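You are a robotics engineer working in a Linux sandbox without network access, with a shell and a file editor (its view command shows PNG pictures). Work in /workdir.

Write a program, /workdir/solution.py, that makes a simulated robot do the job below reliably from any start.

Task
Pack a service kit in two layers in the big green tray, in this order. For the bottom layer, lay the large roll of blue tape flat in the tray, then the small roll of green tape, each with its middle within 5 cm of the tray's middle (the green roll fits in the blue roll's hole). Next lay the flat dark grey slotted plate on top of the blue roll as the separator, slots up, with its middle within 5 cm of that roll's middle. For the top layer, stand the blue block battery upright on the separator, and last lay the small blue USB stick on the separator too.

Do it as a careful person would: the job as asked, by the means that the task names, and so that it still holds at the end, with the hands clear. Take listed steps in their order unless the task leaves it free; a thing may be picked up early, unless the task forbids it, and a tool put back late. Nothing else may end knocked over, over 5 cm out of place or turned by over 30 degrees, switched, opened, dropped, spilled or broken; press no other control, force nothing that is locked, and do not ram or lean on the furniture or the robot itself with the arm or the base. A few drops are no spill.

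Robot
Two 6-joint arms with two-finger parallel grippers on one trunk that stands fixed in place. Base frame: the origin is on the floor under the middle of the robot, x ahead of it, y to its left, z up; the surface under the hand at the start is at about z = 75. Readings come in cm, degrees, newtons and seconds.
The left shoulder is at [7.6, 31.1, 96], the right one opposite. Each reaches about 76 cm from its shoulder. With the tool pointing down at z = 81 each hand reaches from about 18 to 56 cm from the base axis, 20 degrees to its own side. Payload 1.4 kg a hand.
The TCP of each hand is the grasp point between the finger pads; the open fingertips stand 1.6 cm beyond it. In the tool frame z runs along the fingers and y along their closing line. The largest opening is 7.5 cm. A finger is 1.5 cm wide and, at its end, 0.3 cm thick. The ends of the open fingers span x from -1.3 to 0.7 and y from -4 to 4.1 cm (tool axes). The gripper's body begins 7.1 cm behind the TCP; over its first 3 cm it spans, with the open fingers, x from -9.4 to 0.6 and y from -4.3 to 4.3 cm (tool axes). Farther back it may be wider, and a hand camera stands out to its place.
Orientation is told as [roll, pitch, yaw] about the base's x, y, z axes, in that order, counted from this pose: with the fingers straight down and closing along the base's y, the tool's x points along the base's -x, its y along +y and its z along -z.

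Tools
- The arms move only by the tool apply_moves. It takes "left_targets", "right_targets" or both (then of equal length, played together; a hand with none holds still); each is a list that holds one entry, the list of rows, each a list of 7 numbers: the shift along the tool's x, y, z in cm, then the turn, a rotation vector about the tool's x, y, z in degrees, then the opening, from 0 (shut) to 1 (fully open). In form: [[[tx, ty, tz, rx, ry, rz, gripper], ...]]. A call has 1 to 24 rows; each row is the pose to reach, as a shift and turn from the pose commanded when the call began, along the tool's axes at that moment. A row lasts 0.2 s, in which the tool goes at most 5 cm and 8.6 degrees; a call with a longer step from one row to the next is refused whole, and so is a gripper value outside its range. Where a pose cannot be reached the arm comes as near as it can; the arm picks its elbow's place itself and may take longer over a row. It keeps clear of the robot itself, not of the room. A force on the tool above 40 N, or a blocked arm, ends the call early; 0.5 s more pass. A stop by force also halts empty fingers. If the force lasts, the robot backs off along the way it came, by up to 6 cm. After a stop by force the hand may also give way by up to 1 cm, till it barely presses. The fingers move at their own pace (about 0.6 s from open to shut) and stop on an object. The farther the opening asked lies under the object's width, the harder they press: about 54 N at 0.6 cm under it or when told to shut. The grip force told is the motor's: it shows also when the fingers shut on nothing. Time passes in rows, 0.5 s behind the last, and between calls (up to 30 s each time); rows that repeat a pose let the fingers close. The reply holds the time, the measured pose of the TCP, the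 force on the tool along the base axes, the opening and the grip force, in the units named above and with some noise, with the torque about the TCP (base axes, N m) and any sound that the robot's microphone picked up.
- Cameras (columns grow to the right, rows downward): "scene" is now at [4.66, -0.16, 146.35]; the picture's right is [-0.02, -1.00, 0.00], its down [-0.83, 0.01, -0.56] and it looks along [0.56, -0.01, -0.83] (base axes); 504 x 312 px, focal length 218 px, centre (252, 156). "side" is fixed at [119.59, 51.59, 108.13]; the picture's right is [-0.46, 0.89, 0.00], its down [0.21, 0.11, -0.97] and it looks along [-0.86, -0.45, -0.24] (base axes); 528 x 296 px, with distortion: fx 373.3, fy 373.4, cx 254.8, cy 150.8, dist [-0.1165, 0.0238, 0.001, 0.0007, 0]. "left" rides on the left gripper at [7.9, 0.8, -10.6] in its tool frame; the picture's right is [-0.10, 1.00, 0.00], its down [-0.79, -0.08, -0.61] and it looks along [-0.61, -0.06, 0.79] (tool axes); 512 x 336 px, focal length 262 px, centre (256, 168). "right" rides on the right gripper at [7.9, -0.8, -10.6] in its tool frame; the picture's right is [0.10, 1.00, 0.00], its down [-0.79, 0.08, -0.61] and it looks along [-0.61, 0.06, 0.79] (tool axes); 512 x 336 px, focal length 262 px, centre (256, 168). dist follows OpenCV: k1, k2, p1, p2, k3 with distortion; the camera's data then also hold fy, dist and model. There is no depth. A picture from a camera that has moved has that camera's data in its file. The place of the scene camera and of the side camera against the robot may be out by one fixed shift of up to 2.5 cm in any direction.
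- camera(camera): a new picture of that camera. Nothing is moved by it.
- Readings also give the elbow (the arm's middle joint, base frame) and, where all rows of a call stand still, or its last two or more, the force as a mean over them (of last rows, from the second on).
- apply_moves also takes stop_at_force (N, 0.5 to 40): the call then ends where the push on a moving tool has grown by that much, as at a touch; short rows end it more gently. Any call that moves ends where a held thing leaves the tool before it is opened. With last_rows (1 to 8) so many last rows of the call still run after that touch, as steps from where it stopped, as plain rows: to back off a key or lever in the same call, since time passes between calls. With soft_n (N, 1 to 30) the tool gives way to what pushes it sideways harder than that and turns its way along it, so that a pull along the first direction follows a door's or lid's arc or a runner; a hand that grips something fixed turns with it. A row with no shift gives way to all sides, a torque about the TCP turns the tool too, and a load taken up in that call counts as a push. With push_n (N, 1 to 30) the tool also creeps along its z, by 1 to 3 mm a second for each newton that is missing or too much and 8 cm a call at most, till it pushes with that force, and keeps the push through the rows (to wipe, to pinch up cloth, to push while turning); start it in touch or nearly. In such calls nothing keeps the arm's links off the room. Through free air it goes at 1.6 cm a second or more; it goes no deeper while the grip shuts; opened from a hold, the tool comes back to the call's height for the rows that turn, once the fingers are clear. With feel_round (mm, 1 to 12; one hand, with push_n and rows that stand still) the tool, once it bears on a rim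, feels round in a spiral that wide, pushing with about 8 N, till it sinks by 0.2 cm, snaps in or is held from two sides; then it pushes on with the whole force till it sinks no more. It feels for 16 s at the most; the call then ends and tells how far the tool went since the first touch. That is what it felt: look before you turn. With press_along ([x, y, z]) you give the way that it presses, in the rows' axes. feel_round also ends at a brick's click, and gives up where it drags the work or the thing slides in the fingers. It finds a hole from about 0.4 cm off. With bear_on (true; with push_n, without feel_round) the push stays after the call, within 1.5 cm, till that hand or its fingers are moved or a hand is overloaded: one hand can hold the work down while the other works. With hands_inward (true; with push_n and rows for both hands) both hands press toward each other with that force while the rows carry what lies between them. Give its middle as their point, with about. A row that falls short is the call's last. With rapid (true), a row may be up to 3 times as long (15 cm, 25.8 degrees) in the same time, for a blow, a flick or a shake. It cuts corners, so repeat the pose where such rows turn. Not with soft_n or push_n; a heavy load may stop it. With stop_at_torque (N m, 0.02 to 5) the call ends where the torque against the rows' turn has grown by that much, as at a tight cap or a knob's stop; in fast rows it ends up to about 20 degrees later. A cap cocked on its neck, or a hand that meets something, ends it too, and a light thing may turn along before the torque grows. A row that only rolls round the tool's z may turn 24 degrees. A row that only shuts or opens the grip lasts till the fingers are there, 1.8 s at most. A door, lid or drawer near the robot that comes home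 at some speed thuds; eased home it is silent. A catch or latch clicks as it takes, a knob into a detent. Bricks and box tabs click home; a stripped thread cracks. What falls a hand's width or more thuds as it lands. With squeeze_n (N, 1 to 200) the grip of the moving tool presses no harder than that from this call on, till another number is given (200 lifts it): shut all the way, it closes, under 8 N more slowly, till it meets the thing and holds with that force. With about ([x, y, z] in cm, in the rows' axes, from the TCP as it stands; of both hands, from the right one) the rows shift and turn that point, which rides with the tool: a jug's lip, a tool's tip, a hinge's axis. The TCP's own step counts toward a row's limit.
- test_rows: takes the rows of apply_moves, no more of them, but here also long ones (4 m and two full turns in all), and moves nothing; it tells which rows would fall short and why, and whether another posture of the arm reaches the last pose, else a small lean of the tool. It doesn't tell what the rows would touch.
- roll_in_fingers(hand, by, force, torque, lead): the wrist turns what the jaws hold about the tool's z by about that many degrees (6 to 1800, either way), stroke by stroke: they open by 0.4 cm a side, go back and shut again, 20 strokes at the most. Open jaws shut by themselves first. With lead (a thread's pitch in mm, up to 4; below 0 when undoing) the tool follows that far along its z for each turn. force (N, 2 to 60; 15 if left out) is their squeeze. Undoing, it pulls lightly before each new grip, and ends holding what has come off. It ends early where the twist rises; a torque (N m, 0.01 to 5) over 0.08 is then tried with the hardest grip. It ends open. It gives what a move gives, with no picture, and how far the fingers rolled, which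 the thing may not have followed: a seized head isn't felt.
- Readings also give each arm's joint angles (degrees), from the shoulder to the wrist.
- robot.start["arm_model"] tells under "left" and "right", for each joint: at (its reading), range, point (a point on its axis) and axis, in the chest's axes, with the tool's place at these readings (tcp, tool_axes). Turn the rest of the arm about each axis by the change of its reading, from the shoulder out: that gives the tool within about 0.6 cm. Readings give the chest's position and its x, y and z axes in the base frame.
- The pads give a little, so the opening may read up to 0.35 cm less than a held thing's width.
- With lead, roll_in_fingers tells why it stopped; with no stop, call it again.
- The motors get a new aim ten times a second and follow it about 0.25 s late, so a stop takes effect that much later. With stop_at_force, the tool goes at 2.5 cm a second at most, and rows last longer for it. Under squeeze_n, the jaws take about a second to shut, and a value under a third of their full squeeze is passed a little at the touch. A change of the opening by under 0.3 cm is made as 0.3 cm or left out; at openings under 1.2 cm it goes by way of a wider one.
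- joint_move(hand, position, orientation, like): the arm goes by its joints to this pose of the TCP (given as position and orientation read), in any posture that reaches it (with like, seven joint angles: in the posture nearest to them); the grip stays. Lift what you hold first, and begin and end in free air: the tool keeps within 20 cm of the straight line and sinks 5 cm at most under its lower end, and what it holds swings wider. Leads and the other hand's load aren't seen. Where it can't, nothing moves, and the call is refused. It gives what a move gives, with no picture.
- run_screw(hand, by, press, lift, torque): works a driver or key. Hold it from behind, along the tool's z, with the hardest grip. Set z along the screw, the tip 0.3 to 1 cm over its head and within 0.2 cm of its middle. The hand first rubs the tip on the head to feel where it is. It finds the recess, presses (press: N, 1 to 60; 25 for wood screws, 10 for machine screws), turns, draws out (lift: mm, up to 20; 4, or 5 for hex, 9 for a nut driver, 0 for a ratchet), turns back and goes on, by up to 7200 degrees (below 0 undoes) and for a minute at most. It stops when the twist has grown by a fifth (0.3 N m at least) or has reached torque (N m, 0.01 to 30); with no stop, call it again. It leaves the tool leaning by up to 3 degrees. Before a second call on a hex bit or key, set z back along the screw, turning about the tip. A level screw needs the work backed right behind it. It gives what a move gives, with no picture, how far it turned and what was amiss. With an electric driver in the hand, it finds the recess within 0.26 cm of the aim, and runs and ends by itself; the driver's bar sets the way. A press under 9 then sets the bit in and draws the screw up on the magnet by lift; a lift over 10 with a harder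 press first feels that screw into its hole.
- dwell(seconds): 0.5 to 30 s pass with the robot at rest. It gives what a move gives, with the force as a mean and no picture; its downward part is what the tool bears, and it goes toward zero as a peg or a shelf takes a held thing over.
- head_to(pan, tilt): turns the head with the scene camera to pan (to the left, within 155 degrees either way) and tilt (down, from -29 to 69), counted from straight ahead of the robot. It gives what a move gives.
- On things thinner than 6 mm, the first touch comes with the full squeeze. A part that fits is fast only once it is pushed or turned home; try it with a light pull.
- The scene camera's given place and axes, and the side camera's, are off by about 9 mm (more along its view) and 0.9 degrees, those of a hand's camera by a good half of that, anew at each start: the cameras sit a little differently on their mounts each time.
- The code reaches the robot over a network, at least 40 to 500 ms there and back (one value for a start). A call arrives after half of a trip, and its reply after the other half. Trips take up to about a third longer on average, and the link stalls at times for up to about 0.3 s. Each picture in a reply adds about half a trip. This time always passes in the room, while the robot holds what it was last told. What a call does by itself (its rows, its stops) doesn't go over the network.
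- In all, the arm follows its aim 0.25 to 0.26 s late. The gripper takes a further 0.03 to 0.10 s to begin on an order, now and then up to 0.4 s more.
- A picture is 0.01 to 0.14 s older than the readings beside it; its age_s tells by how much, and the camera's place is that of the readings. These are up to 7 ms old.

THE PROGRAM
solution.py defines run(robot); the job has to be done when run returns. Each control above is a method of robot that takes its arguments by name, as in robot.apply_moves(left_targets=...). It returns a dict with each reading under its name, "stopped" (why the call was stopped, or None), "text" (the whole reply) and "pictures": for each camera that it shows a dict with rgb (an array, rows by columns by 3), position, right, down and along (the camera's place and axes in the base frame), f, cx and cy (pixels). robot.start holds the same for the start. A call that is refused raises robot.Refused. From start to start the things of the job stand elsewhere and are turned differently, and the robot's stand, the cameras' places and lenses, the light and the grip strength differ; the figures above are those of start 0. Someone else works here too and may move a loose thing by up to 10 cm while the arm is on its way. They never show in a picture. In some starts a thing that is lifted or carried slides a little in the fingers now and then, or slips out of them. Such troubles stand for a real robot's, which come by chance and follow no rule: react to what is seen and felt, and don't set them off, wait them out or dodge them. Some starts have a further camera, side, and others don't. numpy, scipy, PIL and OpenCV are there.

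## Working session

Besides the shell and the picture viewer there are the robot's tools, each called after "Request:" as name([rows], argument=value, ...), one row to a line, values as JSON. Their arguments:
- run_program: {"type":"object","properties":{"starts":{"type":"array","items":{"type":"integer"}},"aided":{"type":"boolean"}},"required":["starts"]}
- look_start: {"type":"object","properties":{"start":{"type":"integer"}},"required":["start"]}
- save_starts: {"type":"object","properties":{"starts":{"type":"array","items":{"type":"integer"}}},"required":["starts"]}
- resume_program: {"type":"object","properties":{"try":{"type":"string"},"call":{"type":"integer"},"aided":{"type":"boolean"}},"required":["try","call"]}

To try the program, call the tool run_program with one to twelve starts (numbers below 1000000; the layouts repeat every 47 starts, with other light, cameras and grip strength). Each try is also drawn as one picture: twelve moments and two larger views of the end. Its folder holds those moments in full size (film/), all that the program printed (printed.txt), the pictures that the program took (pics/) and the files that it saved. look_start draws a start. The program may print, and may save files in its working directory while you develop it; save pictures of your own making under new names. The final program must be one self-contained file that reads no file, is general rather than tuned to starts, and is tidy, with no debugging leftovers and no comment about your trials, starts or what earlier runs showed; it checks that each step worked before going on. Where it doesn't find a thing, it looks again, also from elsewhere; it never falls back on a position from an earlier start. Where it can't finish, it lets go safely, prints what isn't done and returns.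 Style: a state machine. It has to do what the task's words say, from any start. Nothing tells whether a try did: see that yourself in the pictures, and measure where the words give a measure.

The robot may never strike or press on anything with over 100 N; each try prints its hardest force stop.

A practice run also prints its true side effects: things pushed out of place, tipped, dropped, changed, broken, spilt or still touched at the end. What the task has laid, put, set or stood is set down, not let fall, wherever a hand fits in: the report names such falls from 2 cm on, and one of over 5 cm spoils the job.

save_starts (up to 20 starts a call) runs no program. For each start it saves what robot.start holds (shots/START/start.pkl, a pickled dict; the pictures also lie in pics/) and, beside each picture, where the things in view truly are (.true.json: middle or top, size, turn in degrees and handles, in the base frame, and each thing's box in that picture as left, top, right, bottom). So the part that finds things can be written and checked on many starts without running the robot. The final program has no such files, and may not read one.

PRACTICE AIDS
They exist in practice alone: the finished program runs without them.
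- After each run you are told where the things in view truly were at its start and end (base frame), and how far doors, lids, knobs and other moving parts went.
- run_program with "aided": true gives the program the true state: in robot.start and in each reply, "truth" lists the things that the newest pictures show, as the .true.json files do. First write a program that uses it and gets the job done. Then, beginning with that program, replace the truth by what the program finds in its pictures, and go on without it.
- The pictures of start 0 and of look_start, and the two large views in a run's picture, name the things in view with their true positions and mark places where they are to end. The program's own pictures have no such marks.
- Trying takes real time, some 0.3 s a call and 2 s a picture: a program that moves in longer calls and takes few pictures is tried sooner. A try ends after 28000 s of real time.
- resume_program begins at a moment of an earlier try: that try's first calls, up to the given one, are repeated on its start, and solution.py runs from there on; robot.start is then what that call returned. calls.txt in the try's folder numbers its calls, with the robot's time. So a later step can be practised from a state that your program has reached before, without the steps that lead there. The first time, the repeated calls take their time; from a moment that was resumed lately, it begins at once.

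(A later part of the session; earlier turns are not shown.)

```bash
cd /workdir && cat src/d_search.py
```

```text
# ---------------------------------------------------------------------------- things on the bench

# How far a guess may be off: the turn about x, y and z, and the shift along them.
RESTING, TUMBLED = np.array([0, 0, 20, 3, 3, 0]), np.array([15, 15, 20, 3, 3, 2])
GRIPPED, SLID = np.array([1.2, 1.2, 3, 0.4, 0.4, 0.2]), np.array([1.5, 1.5, 8, 0.3, 0.3, 0.35])
WORK_AREA = shift(50, 0, BENCH), 62
ROBOT_BEAM = np.array([3.0, 0.0, 86.0]), np.array([10.0, 40.0, 3.0])


def pick_pixels(image, pixels):
    """Values of an image at some pixels; beyond the picture those of its border."""
    column, row = np.moveaxis(np.clip(np.round(pixels), 0, np.array(image.shape[::-1]) - 1).astype(int), -1, 0)
    return image[row, column]


class ColourMatch:
    """Tells how much more of a shape's colour lies inside its outline than around it."""

    def __init__(self, view, shape):
        self.view, self.shape = view, shape
        evidence = np.where(view.clear, shape.evidence(view.rgb), 0.3)
        self.evidence = np.pad(evidence[1:-1, 1:-1], 1, constant_values=0.3)

    def scores(self, poses):
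        view, shape = self.view, self.shape
        scores = np.zeros(len(poses))
        likely = pick_pixels(self.evidence, view.project(apply(poses, shape.probes[1::4]))).mean(1) > 0.32
        poses, rays = poses[likely], circle(24)[:, :2]
        hull = view.project(apply(poses, shape.hull))
        middle = hull.mean(1, keepdims=True)
        extent = ((hull - middle) @ rays.T).max(1)
        margin = 1 + shape.step * view.focal / view.depth(poses[:, None, :3, 3])
        around = np.hstack([middle + (extent + times * margin)[..., None] * rays for times in (1, 2)])
        inside = view.project(apply(poses, shape.probes))
        scores[likely] = pick_pixels(self.evidence, inside).mean(1) - pick_pixels(self.evidence, around).mean(1)
        return scores

    def best(self, stacks, count, spacing, by_turn):
        """The best of some stacks of poses, leaving out those that are much like a better one."""
        poses = np.concatenate([stack[self.scores(stack) > 0.15] for stack in stacks])
        poses, guesses = poses[np.argsort(-self.scores(poses))], []
        while len(poses) and len(guesses) < count:
            guesses.append(poses[0])
            turned = abs((poses[0, :3, :3] * poses[:, :3, :3]).sum(1)).min(1) < 0.9
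            poses = poses[(apart(poses, poses[0]) > spacing) | (turned & by_turn)]
        return guesses


def best_fit(view, shape, trials, standard, calibrate):
    """The most convincing fit, or None. A trial is a guess, its spread and a handicap."""
    colour, best, best_merit = ColourMatch(view, shape), None, standard.merit
    for guess, spread, handicap in trials:
        result = fit(view, shape, guess, spread, calibrate)
        surprise = result.errors @ inverse(view.doubt) @ result.errors
        apparent = view.camera @ inverse(result.camera) @ result.pose
        merit = result.support + colour.scores(apparent[None])[0] / 2 - surprise / 100 - handicap
        sound = result.support > standard.support and result.seen > standard.seen
        possible = apply(result.pose, shape.hull)[:, 2].min() > BENCH - 0.7 and shape.looks_right(view, apparent)
        if merit > best_merit and sound and possible:
            best, best_merit = result, merit
    return best


@dataclass(eq=False)
class Thing:
    name: str
    shape: Shape
    base: "Thing" = None  # the thing by which its place is set
    pose: np.ndarray = None  # None while it isn't known
    handled: bool = False  # once it was gripped it may lie any way up
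    set_down: bool = False  # whether it was set down with care where it is now, and in its turn
    packed: bool = False
    attempts: int = 0
    tried: list = field(default_factory=list)  # the tool poses with which it was to be gripped

    def __eq__(self, other):
        """A copy with another pose still is the same thing."""
        return isinstance(other, Thing) and self.name == other.name

    def corners(self, margin=0.0):
        return apply(self.pose, box_points(self.shape.half + margin))

    def distance(self, points):
        return self.shape.distance(apply(inverse(self.pose), points))


class Bench:
    """The things of the job, where they are and where they belong."""

    def __init__(self):
        self.tray = Thing("green tray", TRAY)
        self.blue = Thing("blue roll", BLUE_ROLL, self.tray)
        self.green = Thing("green roll", GREEN_ROLL, self.blue)
        self.plate = Thing("slotted plate", PLATE, self.blue)
        self.battery = Thing("battery", BATTERY, self.plate)
        self.stick = Thing("USB stick", STICK, self.plate)
        self.kit = [self.blue, self.green, self.plate, self.battery, self.stick]
        self.overview = None  # the head's view, in which only things other than the job's are left clear

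    def known(self, *but):
        return [thing for thing in [self.tray] + self.kit if thing.pose is not None and thing not in but]

    @property
    def safe_height(self):
        tops = [thing.corners()[:, 2].max() for thing in self.known()]
        return max(tops + [BENCH + 2 * TRAY.half[2]]) + 2.5

    def distance(self, points, *but):
        """How far points are from the known things and the robot's stand."""
        distances = [thing.distance(points) - thing.shape.berth for thing in self.known(*but)]
        return np.min(distances + [outside(abs(points - ROBOT_BEAM[0]) - ROBOT_BEAM[1])], 0)

    def under(self, thing):
        """The things that lie lower than one, or on which the plate may lean."""
        bottom = thing.corners()[:, 2].min()
        return [other for other in self.known(thing)
                if other.corners()[:, 2].max() < bottom + 0.8 or thing == self.plate and other.shape.large]

    def floor(self, thing, spots):
        """The height on which a thing would rest at some spots."""
        points = spots[:, None] + 0.7 * thing.shape.half[:2].min() * circle(8)
        tops = [other.pose[2, 3] + other.shape.top(apply(inverse(other.pose), points)).max(1)
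                for other in takewhile(lambda lower: lower != thing, [self.tray] + self.kit)
                if other.shape.large and (other.packed or other is self.tray)]
        return np.max(tops + [np.full(len(spots), BENCH)], 0)

    def below(self, thing, pose):
        """A pose levelled and moved straight down to where the thing would rest."""
        pose = levelled(pose)
        return shift(z=self.floor(thing, pose[None, :3, 3])[0] - apply(pose, thing.shape.hull)[:, 2].min()) @ pose

    def hidden(self, thing, poses, eyes):
        """The share of a thing that other things hide, for some poses of it or some points of view."""
        corners = apply(poses, thing.shape.hull[::len(thing.shape.hull) // 8]) + 0.2 * Z
        sight = corners + np.arange(0.5, 12, 0.5)[:, None, None, None] * unit(eyes[..., None, :] - corners)
        return (self.distance(sight, thing) < 0).any(0).mean(1)

    def in_sight(self, view, thing, poses):
        """Whether a thing would be plain to see at each of some poses."""
        pixels = view.project(apply(poses, box_points(thing.shape.half + 2 * (X + Y))))
        framed = pick_pixels(np.pad(view.clear, 1), pixels + 1).all(1)
        return framed & (self.hidden(thing, poses, view.camera[:3, 3]) == 0)

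    def note_clutter(self, view):
        """Remember where the head's view shows something other than the bench and known things."""
        self.overview = view.copy()
        self.overview.clear &= cv2.dilate(np.uint8(~is_green(view.rgb)), np.ones((3, 3), np.uint8))
        for thing in self.known():
            self.overview.hide(thing.corners())

    def in_clutter(self, points):
        """Whether points may lie in some other thing that stands on the bench."""
        view, feet = self.overview, points * [1, 1, 0] + BENCH * Z
        inside = [pick_pixels(view.clear, view.project(part)) > 0 for part in (points - 0.5 * Z, feet)]
        return np.all(inside, 0) & (points[..., 2] < BENCH + 6)

    def lattice(self, thing, spot, radius, step):
        """Points around a pose and not far from an arm on which a thing may rest."""
        steps = np.arange(-radius, radius, step)
        spots = spot[:3, 3] * [1, 1, 0] + grid(steps, steps, [BENCH]).T
        spots = spots[(spots[:, 0] > 15) & (np.min([length(spots - base) for base in ARM_BASE.values()], 0) < 78)]
        spots[:, 2] = self.floor(thing, spots)
        return spots

    def guesses(self, view, thing, spot, radius, count, spacing=3, by_turn=True):
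        """Likely resting poses of a thing around a pose, by its colour."""
        shape = thing.shape
        spots = self.lattice(thing, spot, radius, max(shape.step, radius / 100))
        turns = [shape.resting(attitude, yaw)
                 for attitude in shape.attitudes[:None if thing.handled else 1] for yaw in shape.yaws]
        moves = shift(*spots.T) - np.eye(4)
        return ColourMatch(view, shape).best((moves + way for way in turns), count, spacing, by_turn)

    def spots(self, view, thing):
        """Where to look for a thing: where it was, where its colour shows, where it would be hidden, anywhere."""
        likely = [] if thing.pose is None else [thing.pose]
        last_seen = (likely + [self.tray.pose])[0]
        likely += self.guesses(self.mask(view, thing), thing, *WORK_AREA, count=5, spacing=7, by_turn=False)
        points = self.lattice(thing, *WORK_AREA, step=4)
        on_bench = pick_pixels(is_green(view.rgb), view.project(points))
        rest = shift(*points[np.where(points[:, 2] > BENCH, thing.handled, on_bench)].T) @ shift(z=thing.shape.half[2])
        return np.array(likely + list(rest[np.argsort(apart(rest, last_seen) + 30 * self.in_sight(view, thing, rest))]))

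    def search(self, view, thing, spot, radius, standard, count=6):
        """The pose of a thing at or around some pose, or None. The view learns from it."""
        masked = self.mask(view, thing)
        guesses = self.guesses(masked, thing, spot, radius, count) + [self.below(thing, spot)]
        sunk = thing == self.green and self.blue.packed and apart(guesses[0], self.blue.pose) < 3
        shape = SUNK_GREEN_ROLL if sunk else thing.shape
        trials = [(spot, TUMBLED, 0.12)] if thing.handled else []
        for guess in guesses:
            tipped, moved = abs(guess[2, :3] @ spot[2, :3]) < 0.95, apart(guess, spot) > 0.1
            handicap = 0.08 * tipped + 0.12 * (thing.packed and moved)
            if abs(guess[2, :3]).max() > 0.99:
                trials.append((guess, RESTING, handicap))
            if thing.handled:
                trials.append((guess, TUMBLED, handicap + 0.12))
        found = best_fit(masked, shape, trials, standard, calibrate=True)
        if not found:
            return None
        view.learn(found)
        poses = shape.likenesses(found.pose)
        return poses[(poses[:, :3, :3] * spot[:3, :3]).sum((1, 2)).argmax()]

    def locate(self, view, thing, spot, radius, count=6):
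        """Look for a thing at and around a pose. Where it is found, its pose is taken over."""
        pose = self.search(view, thing, spot, radius, thing.shape.standard, count)
        if pose is not None:
            thing.pose = thing.shape.right_way_round(view, pose)
        return pose is not None

    def confirm(self, view, thing):
        """Measure a thing again by as much of it as is in view. Tells whether it has stayed put."""
        before = thing.pose
        self.hide_walls(view, before)
        pose = self.search(view, thing, before, 2.5, LENIENT)
        if pose is None:
            return fit(view, thing.shape, before, np.zeros(6), calibrate=False).seen < LENIENT.seen + 0.1
        thing.pose = thing.shape.right_way_round(view, pose) if thing.handled else pose
        change = difference(before, thing.pose)
        return length(change[:3]) < 15 and length(change[3:]) < 1.8

    def hide_walls(self, view, pose):
        """Take those walls of the tray out of a view that stand between the camera and a pose."""
        for wall in TRAY.walls_between(*apply(inverse(self.tray.pose), [view.camera[:3, 3], pose[:3, 3]])):
            view.hide(apply(self.tray.pose, wall), 4)

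    def mask(self, view, thing):
        """The view without what shows of packed things that this one might be mistaken for."""
        view = view.copy()
        for other in self.known(thing):
            if other.packed and not other.shape.large:
                view.hide(other.corners(0.3))
        if self.plate.packed and not thing.shape.large:
            view.clear[view.covered(apply(self.blue.pose, BLUE_ROLL.hull)) & ~view.covered(self.plate.corners())] = 0
        return view

    def places(self, thing):
        """Poses in which a thing may be packed, and the cost of each."""
        base, rise = thing.base.pose, thing.base.shape.half[2] + thing.shape.half[2]
        spins = turn(Z, np.arange(0, 360, 15))
        if thing == self.blue:
            towards = (ARM_BASE["right"] - base[:3, 3]) * [1, 1, 0]
            nearer = shift(*unit(towards) * np.clip(length(towards) - 50, 0, 2.5))
            return nearer @ base @ shift(z=TRAY.floor + BLUE_ROLL.half[2]) @ spins, 0.0
        if thing == self.green:
            return base @ shift(z=GREEN_ROLL.half[2] - BLUE_ROLL.half[2]) @ spins, 0.0
        if thing == self.plate:
            poses = base @ shift(z=rise) @ turn(Z, np.arange(0, 360, 7.5))
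            room = TRAY.distance(apply(inverse(self.tray.pose) @ poses, PLATE.hull)).min(1)
            askew = wrap(bearing(poses[:, :3, 0]) - bearing(base[:3, 3] - ARM_BASE["right"]), 180)
            return poses, np.where(room > 1.2, np.maximum(2.5 - room, 0) ** 2 + abs(askew) / 20, np.inf)
        if thing == self.battery:
            x, y, yaw = grid((-3, -1.5, 0, 1.5, 3), PLATE.ribs[2:4], np.arange(0, 360, 30))
            poses = base @ shift(x, y, rise) @ turn(Z, yaw)
            farther = length(poses[:, :3, 3] - ARM_BASE["right"]) - length(base[:3, 3] - ARM_BASE["right"])
            costs = 1 - 0.3 * farther + abs(wrap(yaw, 90)) / 100
        else:
            x, y, yaw = grid((-2.5, 0, 2.5), 1.75 * np.arange(-3, 4), np.arange(0, 360, 22.5))
            poses = base @ shift(x, y, rise) @ turn(Z, yaw) @ shift(*-STICK.middle)
            crossing, on_rib = abs(wrap(yaw, 180)), y % 3.5 > 1
            costs = np.where(np.where(on_rib, crossing == 0, crossing > 40), 0.8 * ramp(crossing, 70, 0), np.inf)
        room = self.distance(apply(poses, box_points(thing.shape.half, (6, 2, 2))), thing, *self.kit[:3]).min(1)
        costs += 2 * np.maximum(apart(poses, self.blue.pose) - 3.5, 0)
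        free = (room > 0) & np.isfinite(costs)
        return poses[free], costs[free]

    def blocked(self, thing, points, margin):
        """Whether something else is near any point, for each of some sets of points."""
        return ((self.distance(points, thing) < margin) | self.in_clutter(points)).any(-1)

    def spare_places(self, arm, thing, attitude):
        """Poses on free parts of the bench where a thing is easy to grip anew, and the cost of each."""
        way, far, yaw = grid(np.arange(-40, 41, 10), (28, 34, 40), np.arange(0, 360, 30))
        spots = shift(*arm.base[:2], BENCH) @ turn(Z, way) @ shift(x=far)
        around = apply(spots, box_points((X + Y) * (thing.shape.half.max() + 2), (7, 7, 1)) + Z)
        free = ~self.blocked(thing, around, 1) & (self.floor(thing, spots[:, :3, 3]) == BENCH)
        costs = abs(wrap(yaw, 180)) / 30 + abs(far - 36) / 20 + abs(way) / 100
        return (spots @ thing.shape.resting(attitude, yaw))[free], costs[free]

    def in_place(self, thing):
        """Whether a thing lies as the job asks, with some room for error."""
        if not thing.set_down or tilt(thing.pose) > 8:
            return False
        x, y, z = (inverse(thing.base.pose) @ thing.pose)[:3, 3]
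        if thing in (self.blue, self.green):
            low = thing.pose[2, 3] - thing.shape.half[2] < BENCH + 1
            return low and apart(thing.pose, self.tray.pose) < 4.5 and (thing == self.blue or np.hypot(x, y) < 1.3)
        on_top = abs(z - thing.shape.half[2] - thing.base.shape.half[2]) < 0.9
        if thing == self.plate:
            return on_top and np.hypot(x, y) < 3.5
        return on_top and abs(x) < 5 and abs(y) < 8
```

```bash
cd /workdir && cat src/c_shapes.py
```

```text
# -------------------------------------------------------------------------------------- shapes

FULL_OPENING, FINGERTIP = 7.5, 1.48
# One finger in the tool frame, y counted outwards from its pad.
FINGER_FRONT = np.array([[0.7, 0.2, 1.35], [0.7, 0.72, -1.4], [0.7, 2.37, -5.3], [0.6, 2.6, -6.6]])
FINGER_BACK = np.array([[0.55, 0.0, 1.48], [-0.68, 0.0, 1.48], [-4.42, 0.1, -3.3], [-8.0, 0.1, -6.6]])
FINGER_APEX, FINGER_WEDGE = np.array([0.7, 0.0, 3.25]), 38.0
GRIPPER_BODY = np.vstack([box_frame([5, 4.5, 1.5], (8, 7, 2)) - 8.6 * Z]
                         + [3.6 * circle(6) - behind * Z for behind in np.arange(11.5, 18, 1.5)]) - FINGER_OFFSET * X
LEANS = np.r_[-35:40:5, 40:66:2.5]


def finger_points(outline, opening, sign):
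    return (outline + np.asarray(opening)[..., None, None] * Y / 2) * [1, sign, 1]


def pinch(point, heading, lean, depth):
    """Tool poses whose wedge-shaped fingers are centred on a point and end some depth below it."""
    angle = np.radians(lean)
    to_apex = depth + 1.77 * np.cos(angle) + np.minimum(1.38 * np.sin(angle), 0)
    ahead = to_apex * np.tan(np.radians(np.clip([lean, lean - FINGER_WEDGE], -55, 55))).mean(0)
    return shift(*point) @ turn(Z, heading) @ shift(ahead, 0, -to_apex) @ hand_pose(0, lean) @ shift(*-FINGER_APEX)


@dataclass
class Grips:
    """Ways to grip a thing; indexing gives one of them."""
    approach: np.ndarray  # the tool in the thing's frame before the fingers close
    hold: np.ndarray  # and once they have squared the thing up
    width: np.ndarray
    opening: np.ndarray
    depth: np.ndarray
    cost: np.ndarray

    def __getitem__(self, index):
        return Grips(*(values[index] if np.ndim(values) else values for values in vars(self).values()))


class Fingers:
    """The outline of the open fingers, by which a hand camera's place on its mount is measured."""
    step = 1.5

    def __init__(self, opening):
        self.opening = opening

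    def edges(self, eye, fine):
        parts = []
        for sign in (-1, 1):
            front, back = (finger_points(line, self.opening, sign) for line in (FINGER_FRONT, FINGER_BACK))
            for k, spacing in enumerate((0.15, 0.4)):
                parts.append(straight_edge(front[k], front[k + 1], sign * Y, BRIGHT, spacing=spacing))
                parts.append(straight_edge(back[k], back[k + 1], Z - X, BRIGHT, spacing=spacing))
        return np.vstack(parts)


def ramp(values, zero, one):
    return np.clip((values - zero) / (one - zero), 0, 1)


def hues(rgb):
    """Logarithms of red and of blue against green."""
    red, green, blue = np.moveaxis(np.log(rgb + 8), -1, 0)
    return red - green, blue - green


class Shape:
    """A thing's form, about its middle.

    A shape has: half (half its size), probes (points that show its colour), hull (points of its
    outline), solid (points over which a fingertip can press), evidence(rgb) (how well each pixel
    has its colour), edges(eye, fine) and grips(pose).
    """
    yaws = np.zeros(1)  # the turns and the step at which it is searched for
    step = 0.5
    attitudes = np.eye(4)[None]  # the ways it can rest, the right one first
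    stopovers = attitudes  # the ways it may be set down to be gripped anew
    large = True  # whether the head's camera can measure it, and other things can lie on it
    thin = False  # whether the fingertips have to feel their way down beside it
    standard = LENIENT  # what a fit needs to be believed
    berth = 0.0  # how much farther the hand keeps from it, since it topples easily
    release = 1.6  # how far the fingers open to let it go

    def resting(self, attitude, yaw):
        """Its pose on a level surface through the origin."""
        return shift(z=abs(attitude[2, :3]) @ self.half) @ turn(Z, yaw) @ attitude

    def distance(self, points):
        return outside(abs(points) - self.half)

    def top(self, points):
        """Height of the surface that it offers under each point."""
        return np.where(self.distance(points * [1, 1, 0]) < 0, self.half[2], -np.inf)

    def looks_right(self, view, pose):
        """Whether what shows inside its outline may be the thing itself."""
        return True

    def likenesses(self, pose):
        """The poses in which it has the same outline."""
        return pose @ turn(Z, np.array([0, 180]))

    def right_way_round(self, view, pose):
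        return pose


class Tray(Shape):
    half = np.array([20.35, 15.35, 3.5])
    wall, floor, opening = 0.7, -3.1, 5.0
    yaws, step = np.arange(0.0, 180, 6), 2.0
    probes = np.clip(1.5 * circle(30), -1, 1) * [16, 11, 0] + Z * floor
    hull = box_points(half)

    def distance(self, points):
        beyond = (abs(points[..., :2]) - self.half[:2]).max(-1)
        return outside(np.stack([np.maximum(beyond, -beyond - self.wall), abs(points[..., 2]) - self.half[2]], -1))

    def top(self, points):
        return np.where((abs(points[..., :2]) < self.half[:2] - self.wall).all(-1), self.floor, -np.inf)

    def walls_between(self, first, second):
        """Points of each wall that has two points on its different sides."""
        walls = [(sign * out, out @ self.half - self.wall / 2) for out, sign in product((X, Y), (-1, 1))]
        return [box_points(self.half - abs(out) * far, (12, 12, 4)) + out * far
                for out, far in walls if (first @ out > far) != (second @ out > far)]

    def evidence(self, rgb):
        green = rgb[..., 1] - rgb[..., 0]
        return ramp(green / np.median(np.append(green[green > 30], 30)), 0.85, 1.4)

    def edges(self, eye, fine):
        parts = []
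        for (out, along), sign in product(((X, Y), (Y, X)), (-1, 1)):
            middle, reach = (sign * out + Z) * self.half, along * (self.half - 1.5)
            parts.append(straight_edge(middle - reach, middle + reach, -sign * out, GREENISH, spacing=1.2))
            if sign * out @ (middle - eye) > 4:
                middle = middle - sign * out * self.wall - 0.1 * Z
                parts.append(straight_edge(middle - reach, middle + reach, sign * out, BRIGHT, spacing=1.2))
        return np.vstack(parts)

    def grips(self, pose):
        """By one of its walls."""
        side, along, facing, lean = grid((0, 90, 180, 270), np.linspace(-0.8, 0.8, 7), (-90, 90), LEANS[::2])
        rim = (turn(Z, side) @ shift(1, along, 1))[:, :3, 3] * (self.half - (X + Y) * self.wall / 2)
        tools = pinch(rim.T, side + facing, lean, 2.0)
        return Grips(tools, tools, self.wall, self.opening, 2.0, abs(lean - 15) / 20)


def blue_evidence(rgb):
    return ramp(hues(rgb)[1], 0.08, 0.28)


def is_green(rgb):
    return (hues(rgb)[0] < -0.2) & (blue_evidence(rgb) < 0.5)


def white_balance(picture):
    """Gains for red, green and blue that undo a camera's warm or cold cast, judged by the green bench."""
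    rgb = np.float32(picture["rgb"])
    red, blue = hues(rgb[is_green(rgb)])
    warmth = np.clip(np.median(np.append(red - blue + 0.32, 0)), -0.2, 0.2)
    return np.exp([-warmth / 2, 0, warmth / 2])


def lime_evidence(rgb):
    red, blue = hues(rgb)
    return ramp(red - blue, -0.27, -0.12) * ramp(red, -0.15, -0.3) * ramp(blue, -0.15, -0.3)


class Roll(Shape):
    """A roll of tape on a pale core. Of one that is sunk in another only the top shows."""
    core = 0.3
    attitudes = turn(np.vstack([0 * Z, 35 * circle(8), 65 * circle(8)]), 1.0)

    def __init__(self, radius, hole, height, colour, evidence, sunk=False):
        self.radius, self.hole, self.colour, self.evidence, self.sunk = radius, hole, colour, evidence, sunk
        self.half = np.array([radius, radius, height / 2])
        self.wall, self.midwall, self.release = radius - hole, (radius + hole) / 2, 0.42 * hole
        self.probes = self.solid = circle(16) * (self.midwall + self.core / 2) + Z * self.half
        self.hull = np.vstack([circle(16) * radius + sign * Z * self.half for sign in (-1, 1)])

    def distance(self, points):
        across = abs(length(points[..., :2]) - self.midwall) - self.wall / 2
        return outside(np.stack([across, abs(points[..., 2]) - self.half[2]], -1))

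    def likenesses(self, pose):
        return pose @ turn(Z, np.arange(360))

    def edges(self, eye, fine):
        out = circle(48)
        along, top = np.cross(Z, out), Z * self.half
        side_shows = (out @ eye > self.radius) & (not self.sunk)
        outline = out * (self.radius - 0.03) + np.where(side_shows[:, None], -top, top)
        return np.vstack([edge(out * (self.hole + self.core / 2) + top, along, out, RED, self.core),
                          edge(outline, along, -out, self.colour)])

    def grips(self, pose):
        """By the wall, with one finger in the hole."""
        heading, sign, lean = grid(np.arange(0, 360, 15), (-1, 1), LEANS)
        depth = 2 * self.half[2] - 0.7
        tools = turn(Z, heading) @ pinch((0, sign * self.midwall, self.half[2]), 0, lean, depth)
        return Grips(tools, tools, self.wall, self.wall + min(self.hole - 0.1, 2.6), depth, abs(lean - 15) / 20)


class Plate(Shape):
    """The separator: a thin base with pairs of ribs along its x, each pair with a slot between."""
    half = np.array([6.03, 11.28, 0.5])
    base, rib_half, slot = -0.25, 0.65, 0.27
    ribs = 3.5 * (np.arange(6) - 2.5)
    yaws, step = np.arange(0.0, 180, 7.5), 1.2
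    attitudes = np.array([np.eye(4), turn(X, 22), turn(X, -22), turn(Y, 40), turn(Y, -40)])
    probes = solid = box_points([5, 10, 0], (4, 7, 1))
    hull = box_points(half, (4, 7, 2))
    thin = True

    def evidence(self, rgb):
        red, blue = hues(rgb)
        return ramp(abs(red), 0.3, 0.18) * ramp(abs(blue), 0.25, 0.16) * ramp(rgb[..., 1], 185, 150)

    def blocks(self, eye, points):
        """Whether the lines of sight through some points meet the plate."""
        heights = np.linspace(-self.half[2], self.half[2], 13)[:, None]
        x, y, z = np.moveaxis(eye + (points - eye) * ((heights - eye[2]) / (points[:, 2] - eye[2]))[..., None], -1, 0)
        in_rib = abs(y[..., None] - self.ribs).min(-1) < self.rib_half
        return ((abs(x) < self.half[0]) & (abs(y) < self.half[1]) & (in_rib | (z <= self.base))).any(0)

    def edges(self, eye, fine):
        wide, long, top = self.half
        outline, inner = [], []
        for sign in (-1, 1):
            side, end = X * sign * wide, Y * sign * long
            for level in (Z * (0.05 - top), Z * self.base):
                outline.append(straight_edge(end + level - side, end + level + side, sign * Y, GREENISH))
                outline.append(straight_edge(side + level - end, side + level + end, sign * X, GREENISH, spacing=0.45))
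            for rib in self.ribs:
                first, last = (side + [0, rib + way * self.rib_half, top] for way in (-1, 1))
                outline.append(straight_edge(first, last, sign * X, GREENISH, spacing=0.45))
                facing = np.sign(eye[1] - rib)
                corner = last if facing > 0 else first
                outline.append(straight_edge(corner, corner - Z * 0.6, sign * X, GREENISH))
        for rib in self.ribs if fine else ():
            facing = np.sign(eye[1] - rib) * (abs(eye[1] - rib) > 0.5 * eye[2])
            middle = np.array([0, rib + facing * self.rib_half, top])
            look = (-facing * Y, BRIGHT) if facing else (Y, -BRIGHT, self.slot)
            inner.append(straight_edge(middle - wide * X, middle + wide * X, *look))
        outline = np.vstack(outline)
        return np.vstack([outline[~self.blocks(eye, outline[:, :3] + 0.12 * outline[:, 6:9])]] + inner)

    def grips(self, pose):
        """Across the two middle pairs of ribs."""
        heading, lean = grid((0, 180), LEANS)
        tools = pinch((0, 0, self.half[2]), heading, lean, 0.7)
        return Grips(tools, tools, 4.8, 6.7, 0.7, abs(lean) / 10)


class Block(Shape):
    """A blue body with rounded edges and with metal parts at one end."""
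    yaws, step = np.arange(0.0, 180, 20), 0.4
    large = False
    standard = STRICT

    def __init__(self):
        self.middle = self.body - self.half
        self.evidence = blue_evidence
        self.probes = box_points(self.body - 0.35, (3, 3, 3)) + self.middle
        self.hull = box_points(self.body) + self.middle
        self.solid = self.middle[None]

    def likenesses(self, pose):
        return pose @ shift(*self.middle) @ turn([0 * Z, Z, X, Y], 180) @ shift(*-self.middle)

    def edges(self, eye, fine):
        parts = []
        for k, first, second in product(range(3), (-1, 1), (-1, 1)):
            along, one, other = np.roll(np.eye(3), k, 0) * [[1], [first], [second]]
            inner = self.body - self.rounding
            middle = self.middle + (one + other) * inner
            if (one @ (eye - middle) > 0) != (other @ (eye - middle) > 0):
                out = unit(np.cross(along, eye - middle))
                out *= np.sign(out @ (one + other))
                middle = middle + self.rounding * out
                parts.append(straight_edge(middle - along * inner, middle + along * inner, -out, BLUISH, spacing=0.25))
        return np.vstack(parts)

    def grips(self, pose):
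        """Across two upright faces, if need be off the middle or askew, so that closing turns it square."""
        rest = SQUARE_TURNS[(SQUARE_TURNS[:, 2, :3] @ pose[2, :3]).argmax()]
        half = abs(rest[:3, :3]) @ self.half
        heading, skew, lean, play, off = grid((0, 90, 180, 270), np.arange(-48, 49, 12), LEANS, (1.3, 2.6), (-1, 0, 1))
        across, along = (np.where(heading % 180, half[k], half[1 - k]) for k in (0, 1))
        opening = 2 * (across * np.cos(np.radians(skew)) + along * np.sin(np.radians(abs(skew)))) + play
        depth = 2 * half[2] if self.thin else min(2 * half[2] - 0.4, 2.8)
        ahead = turn(Z, heading)[:, :3, 0]
        points = Z * half + ahead * (off + ahead @ rest[:3, :3] @ self.middle)[:, None]
        approach, hold = (inverse(rest) @ pinch(points.T, way, lean, depth) for way in (heading + skew, heading))
        limit = 0.7 * np.degrees(np.arctan2(along, across))
        cost = abs(lean - 15) / 20 + 2.5 * (skew / limit) ** 2 + (play < 2) + 0.4 * across + 0.7 * abs(off)
        grips = Grips(approach, hold, 2 * across, np.minimum(opening, FULL_OPENING), depth, cost)
        return grips[(abs(skew) < limit) & (abs(off) < along - 0.7)]


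class Battery(Block):
    half, body, rounding = np.array([1.3, 0.85, 2.4]), np.array([1.3, 0.85, 2.28]), 0.18
    attitudes = stopovers = np.array([np.eye(4), turn(X, 90), turn(X, 90) @ turn(Z, 90)])
    berth = 1.2

    def right_way_round(self, view, pose):
        """The end that faces the camera is plain unless it has the terminals, which also glint from the side."""
        poses = self.likenesses(pose)[::2]
        end = box_points([0.9, 0.4, 0], (7, 3, 1)) + self.middle + Z * self.body
        facing = unit((inverse(poses) @ view.camera)[:, :3, 3] - end.mean(0))[:, 2]
        if facing.max() > 0.3:
            blue = view.colours(apply(poses, end))[facing.argmax()] @ BLUISH
            return poses[facing.argmax() if blue.std() > 0.22 * blue.mean() else facing.argmin()]
        glint = np.percentile(view.colours(apply(poses, end + 0.25 * Z)) @ RED, 85, axis=1)
        return poses[(glint * [1.15, 1]).argmax()]


class Stick(Block):
    half, body, rounding = np.array([2.9, 0.88, 0.45]), np.array([2.2, 0.88, 0.45]), 0.35
    attitudes, stopovers = turn(X, np.array([0, 90])), turn(X, np.array([0, 43, -43]))
    thin = True

    def looks_right(self, view, pose):
        """Its blue leans to violet, not to cyan."""
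        return np.median(sum(hues(view.colours(apply(pose[None], self.probes))))) > -0.06

    def right_way_round(self, view, pose):
        """The plug is at the end where the picture is paler. Either flat side counts as its top."""
        poses = self.likenesses(pose)[2:] if tilt(pose) > 120 else self.likenesses(pose)[:2]
        plug = box_points([0.5, 0.45, 0], (5, 5, 1)) + [2.25, 0, 0.22]
        colours = view.colours(apply(poses, plug))
        return poses[(2 * colours.min(2) - colours.max(2)).sum(1).argmax()]


SQUARE_TURNS = turn(Rotation.create_group("O").as_rotvec(degrees=True), 1.0)
TRAY, PLATE, BATTERY, STICK = Tray(), Plate(), Battery(), Stick()
BLUE_ROLL = Roll(5.6, 3.8, 2.5, BLUISH, blue_evidence)
GREEN_ROLL = Roll(3.1, 1.7, 1.9, YELLOWISH, lime_evidence)
SUNK_GREEN_ROLL = Roll(3.1, 1.7, 1.9, GREENISH, lime_evidence, sunk=True)
```

```bash
cd /workdir && cat src/b_vision.py src/z_dev.py devlib.py lg.sh ed.py
```

```text
# -------------------------------------------------------------------------------- edge fitting

BRIGHT = np.array([0.3, 0.5, 0.2])
RED = np.array([1.0, 0.0, 0.0])
BLUISH = np.array([0.0, -1.0, 1.0])
YELLOWISH = np.array([0.5, 0.5, -1.0])
GREENISH = np.array([-0.7, 1.0, 0.0])
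REACHES = np.array([28, 20, 14, 10, 7, 5, 3, 3, 2])  # how many pixels away an edge is sought, round by round


class Calibration:
    """What is known of the errors in a camera's told pose: their values and covariance."""

    def __init__(self, spread, drift=0.0):
        self.errors = np.zeros(len(spread))
        self.doubt = np.diag(np.square(spread))
        self.drift = np.eye(len(spread)) * np.square(drift)


class View:
    """A picture with its camera's pose. The effect maps calibration errors to a nudge of it."""

    def __init__(self, picture, camera, calibration, effect=np.eye(6), pivot=None):
        self.rgb = np.array(picture["rgb"], np.float32)
        self.focal = picture["f"]
        self.centre = np.array([picture["cx"], picture["cy"]]) - 0.5
        self.clear = np.ones(self.rgb.shape[:2], np.uint8)
        self.camera, self.calibration, self.effect = camera, calibration, effect
        self.pivot = camera[:3, 3] if pivot is None else pivot
        self.doubt = calibration.doubt + calibration.drift

    def copy(self):
        view = copy(self)
        view.clear = self.clear.copy()
        return view

    def depth(self, points):
        return (points - self.camera[:3, 3]) @ self.camera[:3, 2]

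    def project(self, points):
        local = (points - self.camera[:3, 3]) @ self.camera[:3, :3]
        pixels = local[..., :2] / np.maximum(local[..., 2:], 1e-3) * self.focal + self.centre
        return np.clip(pixels, -2e4, 2e4)

    def colours(self, points):
        """The picture's colours at a stack of sets of points."""
        return sample(self.rgb, self.project(points))

    def covered(self, points, border=2):
        """The pixels that the hull of some points covers."""
        mask, pixels = np.zeros_like(self.clear), self.project(points[self.depth(points) > 0.5])
        if len(pixels):
            hull = cv2.convexHull(pixels.round().astype(np.int32))
            cv2.polylines(cv2.fillConvexPoly(mask, hull, 1), [hull], True, 1, 2 * border)
        return mask > 0

    def hide(self, points, border=2):
        self.clear[self.covered(points, border)] = 0

    def learn(self, result):
        """Take over what a trusted fit tells about the camera."""
        self.camera = result.camera
        self.calibration.errors += result.errors
        self.calibration.doubt = self.doubt = result.doubt


def sample(image, pixels, way=cv2.INTER_LINEAR):
    return cv2.remap(image, np.float32(pixels), None, way)


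def edge(points, along, across, colour, width=0.0):
    """Edge samples. Without a width the colour steps up towards across; with one it is a stripe."""
    columns = [np.broadcast_to(part, points.shape) for part in (points, along, across, colour)]
    return np.hstack(columns + [np.full((len(points), 1), width)])


def straight_edge(start, end, across, colour, width=0.0, spacing=0.8):
    start, end = np.asarray(start, float), np.asarray(end, float)
    count = max(2, int(length(end - start) / spacing + 0.3))
    points = start + (end - start) * ((np.arange(count) + 0.5) / count)[:, None]
    return edge(points, unit(end - start), across, colour, width)


def match_edges(view, edges, pose, reach):
    """Search across each edge sample for its place in the picture.

    Gives for the samples in view: their places, how their pixel offsets grow with a shift of the
    place, the offsets found and whether anything was found.
    """
    points = apply(pose, edges[:, :3])
    pixels = view.project(points)
    along = unit(view.project(points + 0.01 * edges[:, 3:6] @ pose[:3, :3].T) - pixels)
    normal = along[:, ::-1] * [1, -1]
    slope = np.stack([((view.project(points + 0.01 * axis) - pixels) * normal).sum(1) for axis in (X, Y, Z)], 1) * 100
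    scale = (slope * (edges[:, 6:9] @ pose[:3, :3].T)).sum(1)
    normal, slope = normal * np.sign(scale)[:, None], slope * np.sign(scale)[:, None]
    ends = pixels[:, None] + np.array([-2.0, 0.0, 2.0])[:, None] * normal[:, None]
    seen = sample(view.clear, ends, cv2.INTER_NEAREST).all(1) & (view.depth(points) > 2)

    half = np.clip(np.round(abs(scale) * edges[:, 12]), 1, 12).astype(int)[:, None]
    stripe = edges[:, 12:13] > 0
    flank, span = 3, int(2 * reach) + 1
    steps = (np.arange(-span - 16, span + 16) + 0.5) / 2
    lines = pixels[:, None] + steps[:, None] * normal[:, None]
    colours = sum(sample(view.rgb, lines + k * along[:, None]) for k in (-1.2, 0, 1.2)) / 3
    total = np.pad((colours * edges[:, None, 9:12]).sum(2).cumsum(1), ((0, 0), (1, 0)))
    middle = np.tile(np.arange(16, 2 * span + 17), (len(edges), 1))

    def mean(first, last):
        sums = np.take_along_axis(total, middle + last, 1) - np.take_along_axis(total, middle + first, 1)
        return sums / (last - first)

    before, inside, after = mean(-half - flank, -half), mean(-half, half), mean(half, half + flank)
    response = np.where(stripe, inside - (before + after) / 2, mean(0, flank) - mean(-flank, 0))
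    response /= colours.mean((1, 2))[:, None] + 10
    open_line = cv2.erode(sample(view.clear, lines, cv2.INTER_NEAREST), np.ones((1, 7), np.uint8))
    usable = (~stripe | (inside > np.maximum(before, after))) & (np.take_along_axis(open_line, middle, 1) > 0)
    left, peak, right = response[:, :-2], response[:, 1:-1], response[:, 2:]
    offsets = np.arange(1 - span, span) / 2
    merit = peak * ((peak >= left) & (peak > right) & usable[:, 1:-1]) * np.exp(-0.7 * (offsets / reach) ** 2)
    best = np.arange(len(edges)), merit.argmax(1)
    curve = np.maximum(2 * peak[best] - left[best] - right[best], 1e-9)
    offset = offsets[best[1]] + np.clip((right[best] - left[best]) / curve, -1, 1) / 4
    return points[seen], slope[seen], offset[seen], (merit[best] > 0.03)[seen]


@dataclass
class Fit:
    """A shape's pose as a picture shows it, and what follows from it for the camera."""
    pose: np.ndarray
    support: float  # share of the edges in view that lie where they should
    seen: float  # share of the edges that are in view
    camera: np.ndarray
    errors: np.ndarray
    doubt: np.ndarray


@dataclass(frozen=True)
class Standard:
    """The least that a fit has to show. Its merit counts the colours as well as the edges."""
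    support: float
    seen: float
    merit: float


STRICT = Standard(support=0.75, seen=0.75, merit=1.1)
LENIENT = Standard(support=0.65, seen=0.3, merit=0.65)
IN_HAND = Standard(support=0.65, seen=0.15, merit=0.6)


def fit(view, shape, guess, spread, calibrate=True):
    """Fit a shape, and with calibrate also the camera, to the edges in the picture.

    The spread holds the expected errors of the guess: turn and shift along the outer frame's axes.
    """
    count = len(view.doubt)
    prior = block_diag(inverse(view.doubt), np.diag(np.maximum(spread, 1e-3) ** -2.0))
    trial, pose, change = copy(view), guess, np.zeros(count + 6)
    widest = max(10, 1.2 * shape.step * view.focal / view.depth(guess[:3, 3]))
    for reach in REACHES[REACHES <= widest]:
        edges = shape.edges((inverse(pose) @ trial.camera)[:3, 3], reach <= 3)
        if len(edges) == 0:
            return Fit(pose, 0.0, 0.0, view.camera, np.zeros(count), view.doubt)
        points, slope, offset, found = match_edges(trial, edges, pose, reach)
        by_camera, by_shape = (np.c_[np.radians(np.cross(points - pivot, slope)), slope]
                               for pivot in (view.pivot, pose[:3, 3]))
        rows = np.c_[-by_camera @ view.effect * calibrate, by_shape]
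        step = np.zeros(len(change))
        for tolerance in np.geomspace(reach, max(0.7, reach / 5), 5):
            weighted = rows.T * found * 0.7 / (1 + ((offset - rows @ step) / tolerance) ** 2)
            doubt = inverse(weighted @ rows + prior)
            step = doubt @ (weighted @ offset - prior @ change)
        change += step
        trial.camera = nudge(view.effect @ change[:count], view.pivot) @ view.camera
        pose = nudge(change[count:], guess[:3, 3]) @ guess
    support = (found & (abs(offset) < 1 + 0.05 * length(slope))).sum() / max(len(points), 8)
    return Fit(pose, support, len(points) / len(edges), trial.camera, change[:count], doubt[:count, :count])


# ---- DEV ONLY
import pickle as _pk, traceback as _tb, builtins as _b, time as _time
np.set_printoptions(precision=2, suppress=True, linewidth=220)
_L=[]; _REC=[]; _TR={}; _J=[None]; _N=[0]
_TN={'masking tape':'blue roll','insulating tape':'green roll','memory tray':'slotted plate','pass tray':'green tray','block battery':'battery','usb stick':'USB stick'}
def _log(*a): _L.append(f'[{_N[0]}] '+' '.join(f'{x:.2f}' if isinstance(x,float) else str(x) for x in a))
_P={}
def print(*a): _log('PRINT',*a); k=''.join(c for c in str(a[0]) if not c.isdigit()).replace('stopped: stopped in row','')[:90]; _P[k]=_P.get(k,0)+1
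class _R:
    def __init__(s,r): s.r=r; s.start=r.start; s.Refused=r.Refused; s._t(r.start); _REC.append(('start',{},s._slim(r.start)))
    def _slim(s,r): return {k:v for k,v in r.items() if k not in('left','right','scene','side')}
    def _t(s,r):
        for t in r.get('truth') or []:
            if t['name'] in _TN: _TR[_TN[t['name']]]=t
    def __getattr__(s,n):
        def f(**k):
            _N[0]+=1
            try: r=getattr(s.r,n)(**k)
            except s.Refused as e: _REC.append((n,k,str(e))); raise
            s._t(r); _REC.append((n,k,s._slim(r)))
            if r.get('stopped'): _log('STOP',r['stopped'],r['left_position'],r['right_position'],r['left_grip_width'],r['right_grip_width'])
            return r
        return f
def _cmp(name,P):
    t=_TR.get(name)
    if P is None: return 'None'
    return f"{P[:3,3]} yaw {bearing(P[:3,0]):.0f} tilt {tilt(P):.0f}"+(f" ERR {P[:3,3]-t['centre']} yaw {wrap(bearing(P[:3,0])-t['yaw']):.0f} truetilt {t.get('tilt')}" if t else '')
def _wrap(c,n,after):
    g=getattr(c,n) if isinstance(c,type) else c[n]
    def f(*a,**k):
        r=g(*a,**k); after(r,*a,**k); return r
    setattr(c,n,f) if isinstance(c,type) else c.__setitem__(n,f)
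_F=[]; _DS=[]
def _keep(kind,v,name,g,radius):
    _DS.append(dict(radius=radius,n=_N[0],kind=kind,name=name,camera=v.camera.copy(),effect=v.effect,pivot=v.pivot,doubt=v.doubt.copy(),clear=np.packbits(v.clear),guesses=list(g),truth=dict(_TR),tool=_J[0].arm.tool,known={t.name:(t.pose,t.packed,t.handled) for t in [_J[0].bench.tray]+_J[0].bench.kit}))
def _before(c,n,before):
    g=getattr(c,n) if isinstance(c,type) else c[n]
    def f(*a,**k):
        before(*a,**k); return g(*a,**k)
    setattr(c,n,f) if isinstance(c,type) else c.__setitem__(n,f)
_before(Bench,'search',lambda b,v,t,g,r,*a,**k:_keep('rest',v,t.name,[g],r))
_before(globals(),'best_fit',lambda v,sh,tr,*a,**k:k['calibrate'] or _keep('held',v,_J[0].thing.name,[tr[0][0]],0))
def _bf(r,v,sh,tr,*a,**k):
    _F[:]=[f'{r.support:.2f}/{r.seen:.1f}/{ColourMatch(v,sh).scores((v.camera@inverse(r.camera)@r.pose)[None])[0]:.2f}/{r.errors@inverse(v.doubt)@r.errors:.0f}' if r else 'none']
    if not k['calibrate']: _log('  heldfit',_F[0],*(['d',difference(tr[0][0],r.pose),_cmp(_J[0].thing.name,r.pose)] if r else []))
_wrap(globals(),'best_fit',_bf)
_wrap(Bench,'locate',lambda r,b,v,t,g,*a,**k:_log('  measure','head' if len(v.doubt)==6 else 'hand',t.name,r,_F[0],_cmp(t.name,t.pose) if r else g[:3,3]))
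_wrap(Bench,'search',lambda r,b,v,t,g,*a,**k:len(v.doubt)==6 and t.name!='green tray' and _log('  measure head',t.name,r is not None,_F[0],_cmp(t.name,r)))
_wrap(Bench,'confirm',lambda r,b,v,t:_log('  confirm',t.name,r,_F[0],_cmp(t.name,t.pose)))
_pt=(lambda r,b,a,t:r and _log('  tug cost',float(r.cost),r.start[:3,3],r.drag[:3,3],'lean',float(180-tilt(r.start)),a.joints(r.start)[0]))
_wrap(Arm,'settle',lambda r,a,*x,**k:_log('  settle',(x[0]-a.tool)[:3,3]))
_wrap(Arm,'touch_down',lambda r,a,g,*x,**k:_log('  touch',difference(g,a.tool)))
_wrap(Arm,'grip',lambda r,a,*x,**k:_log('  grip',float(a.opening),a.width))
def _pm(r,b,a,t,*x,**k):
    if r is None: return _log('  plan none')
    T=t.pose@r.grip.approach; _log('  plan',a.side,'cost',float(r.cost),'lean',float(180-tilt(T)),'w',float(r.grip.width),'open',float(r.grip.opening),'skew',float(length(difference(r.grip.approach,r.grip.hold)[:3])),'q',a.joints(T)[0],a.joints(r.goal@r.grip.hold)[0],'place',r.place[:3,3])
_wrap(Job,'plan',lambda r,j:_pm(j.moves[0],j.bench,j.arm,j.thing) if r is State.GRASP else _pt(j.stroke,j.bench,j.arm,j.thing))
def _state(n):
    g=getattr(Job,n)
    def f(s): _log(n.upper(),s.thing.name); return g(s)
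    setattr(Job,n,f)
for _s in State:
    if _s is not State.DONE: _state(_s.name.lower())
def run(robot):
    t0=_time.process_time()
    try:
        _J[0]=Job(_R(robot)); _J[0].run()
        for a in _J[0].arms: _log('cal',a.calibration.errors)
        for t in _J[0].bench.known(): _log('final',t.name,_cmp(t.name,t.pose))
    except Exception: _log(_tb.format_exc()); _b.print('CRASH',_tb.format_exc()[-500:])
    finally:
        _b.print(' | '.join(f'{n}x {k}' for k,n in _P.items()))
        _log('cpu',_time.process_time()-t0)
        open('log.txt','w').write('\n'.join(_L)+'\n'); _pk.dump(_REC,open('rec.pkl','wb')); _pk.dump(_DS,open('ds.pkl','wb'))
import glob,pickle,json,time
for f in sorted(glob.glob('src/[a-y]_*.py')): exec(compile(open(f).read(),f,'exec'))
from mont import mont
np.set_printoptions(precision=2,suppress=True,linewidth=200)
NAMES={'masking tape':BLUE_ROLL,'insulating tape':GREEN_ROLL,'memory tray':PLATE,'pass tray':TRAY,'block battery':BATTERY,'usb stick':STICK}
def truth(s):
    tr={t['name']:shift(*t['centre'])@turn(Z,t['yaw']) for f in glob.glob(f'shots/{s}/pics/000_*.true.json') for t in json.load(open(f))['things'] if t['name'] in NAMES}
    for n in tr: tr[n][2,3]=75+NAMES[n].half[2]
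    return tr
def overlay(v,pairs,S=1.25):
    im=cv2.resize(np.clip(v.rgb*(.6+.4*v.clear[...,None]),0,255).astype(np.uint8)[:,:,::-1],None,fx=S,fy=S,interpolation=cv2.INTER_CUBIC)
    for sh,T in pairs:
        E=sh.edges((inverse(T)@v.camera)[:3,3],True); P,_,o,f=match_edges(v,E,T,2)
        for u,oo,ff in zip(v.project(P),o,f): cv2.circle(im,tuple((((u+.5)*S-.5)*16).astype(int)),12,(0,255,255) if ff and abs(oo)<1.3 else (0,0,255),-1,cv2.LINE_AA,4)
    return im
def _read(r,side):
    T=shift(*r[side+'_position']); T[:3,:3]=Rotation.from_euler('xyz',r[side+'_orientation'],degrees=True).as_matrix(); return T@DOWN
def _mount(side): return shift(7.95,-.79*MIRROR[side],-10.63)@turn(Z,90-5.6*MIRROR[side])@turn(X,-37.75)
def _calib(pic,side):
    return fit(View(pic,_mount(side),Calibration([.4,.4,.4,.5,.5,.5])),Fingers(7.51),np.eye(4),np.zeros(6)).camera
def _jac(side,T):
    q=joints_for(side,T)[0]; T0=tool_at(side,q); return np.array([difference(T0,t) for t in tool_at(side,q+.1*np.eye(6))]).T*10
def _handview(pic,r,side,M,cal):
    T=_read(r,side); j=_jac(side,T); j[3:]-=_jac(side,shift(42,-30*MIRROR[side],85)@DOWN)[3:]; E=np.c_[j,np.eye(6)[:,3:]]
    T=nudge(E@cal.errors,T[:3,3])@T; v=View(pic,T@M,cal,E,T[:3,3])
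    for sg in (-1,1): v.hide(apply(T,finger_points(np.vstack([FINGER_FRONT,FINGER_BACK]),r[side+'_grip_width'],sg)))
    v.hide(apply(T,box_points([5,6,.5])+[-4.4,0,-7.1]))
    return v
def _headview(pic):
    C=np.eye(4); C[:3]=np.array([pic[k] for k in('right','down','along','position')]).T
    return View(pic,C,Calibration([.7,.7,.7,1.5,1.5,1.5]))
SHAPE={'blue roll':BLUE_ROLL,'green roll':GREEN_ROLL,'slotted plate':PLATE,'green tray':TRAY,'battery':BATTERY,'USB stick':STICK}
def items(pattern,name=None,kind=None,cam='hand',ns=None):
    for d in sorted(glob.glob('runs/'+pattern)):
        try: ds=pickle.load(open(d+'/ds.pkl','rb'))
        except FileNotFoundError: continue
        rec=pickle.load(open(d+'/rec.pkl','rb')); last=None
        for e in ds:
            if (name and e['name']!=name) or (kind and e['kind']!=kind) or (cam and (cam=='head')!=(len(e['doubt'])==6)) or (ns and e['n'] not in ns) or last==(e['n'],e['name'],e['kind']): continue
            last=(e['n'],e['name'],e['kind']); k=e['n']
            while not rec[k][2].get('pictures'): k-=1
            pic=list(rec[k][2]['pictures'].values())[0]; c=Calibration(np.ones(len(e['doubt']))); c.doubt=e["doubt"].copy(); c.drift*=0; c.doubt[-1,-1]+=.07*(len(c.doubt)==7 and d<"runs/009")
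            v=View(pic,e['camera'],c,e['effect'],e['pivot']); v.clear=np.unpackbits(e['clear'])[:v.clear.size].reshape(v.clear.shape).copy()
            t=e['truth'].get(e['name']); e.setdefault('radius',15); e=dict(e,view=v,tag=f"{d[5:].replace('_start','.')}#{e['n']}",true=shift(*t['centre'])@turn(Z,t['yaw']) if t else None)
            b=Bench()
            for th in [b.tray]+b.kit: th.pose,th.packed,th.handled=e['known'][th.name]
            e['bench']=b; e['thing']=[th for th in [b.tray]+b.kit if th.name==e['name']][0]
            yield e
def zoom(v,sh,T,R=60,S=3):
    im=overlay(v,[(sh,T)],S); u=(np.clip(v.project(T[:3,3]),0,[511,335])*S).astype(int); r=int(R*S)
    return np.ascontiguousarray(np.pad(im,((r,r),(r,r),(0,0)))[u[1]:u[1]+2*r,u[0]:u[0]+2*r])
def show(*pairs,cols=2,name=None,kind=None,cam='hand',S=1.25):
    ims=[];labs=[]
    for pat,ns in pairs:
        for e in items(pat,name,kind,cam,ns=ns):
            ims.append(overlay(e['view'],[(e['thing'].shape,e['guesses'][0])],S)); labs.append(e['tag']+' '+e['name'])
    mont(ims,'v/a.png',cols,1.0,labs)
def refit(e,standard=None,count=6):
    b,t,v=e['bench'],e['thing'],e['view']; m=b.mask(v,t); g=b.guesses(m,t,e['guesses'][0],e['radius'],count)
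    tr=[(x,RESTING,0) for x in g+[b.below(t,e['guesses'][0])]]+([(x,TUMBLED,.12) for x in g+[e['guesses'][0]]] if t.handled else [])
    r=best_fit(m,t.shape,tr,standard or t.shape.standard,True)
    if r: r.colour=ColourMatch(m,t.shape).scores(r.pose[None])[0]; v.camera=r.camera
    return r
#!/bin/bash
# lg.sh run start from-pattern [to-pattern]
sed -n "/$3/,/${4:-^NEVER}/p" runs/$1_start$2/log.txt | grep -v "measure head.*True\|grip 7.50" | sed 's/  */ /g' | cut -c1-210
import glob
def rep(a,b,n=1):
    hits=[f for f in sorted(glob.glob('/workdir/src/*.py')) if a in open(f).read()]
    assert hits, 'NOT FOUND: '+a[:80]
    tot=sum(open(f).read().count(a) for f in hits); assert n==0 or tot==n,(tot,a[:80])
    for f in hits:
        s=open(f).read().replace(a,b); open(f,'w').write(s)
def between(a,b,new):
    hits=[f for f in sorted(glob.glob('/workdir/src/*.py')) if a in open(f).read()]; assert len(hits)==1,(hits,a)
    s=open(hits[0]).read(); assert s.count(a)==1,a; i=s.index(a); j=s.index(b,i+len(a)) if b else len(s); open(hits[0],'w').write(s[:i]+new+s[j:])
```

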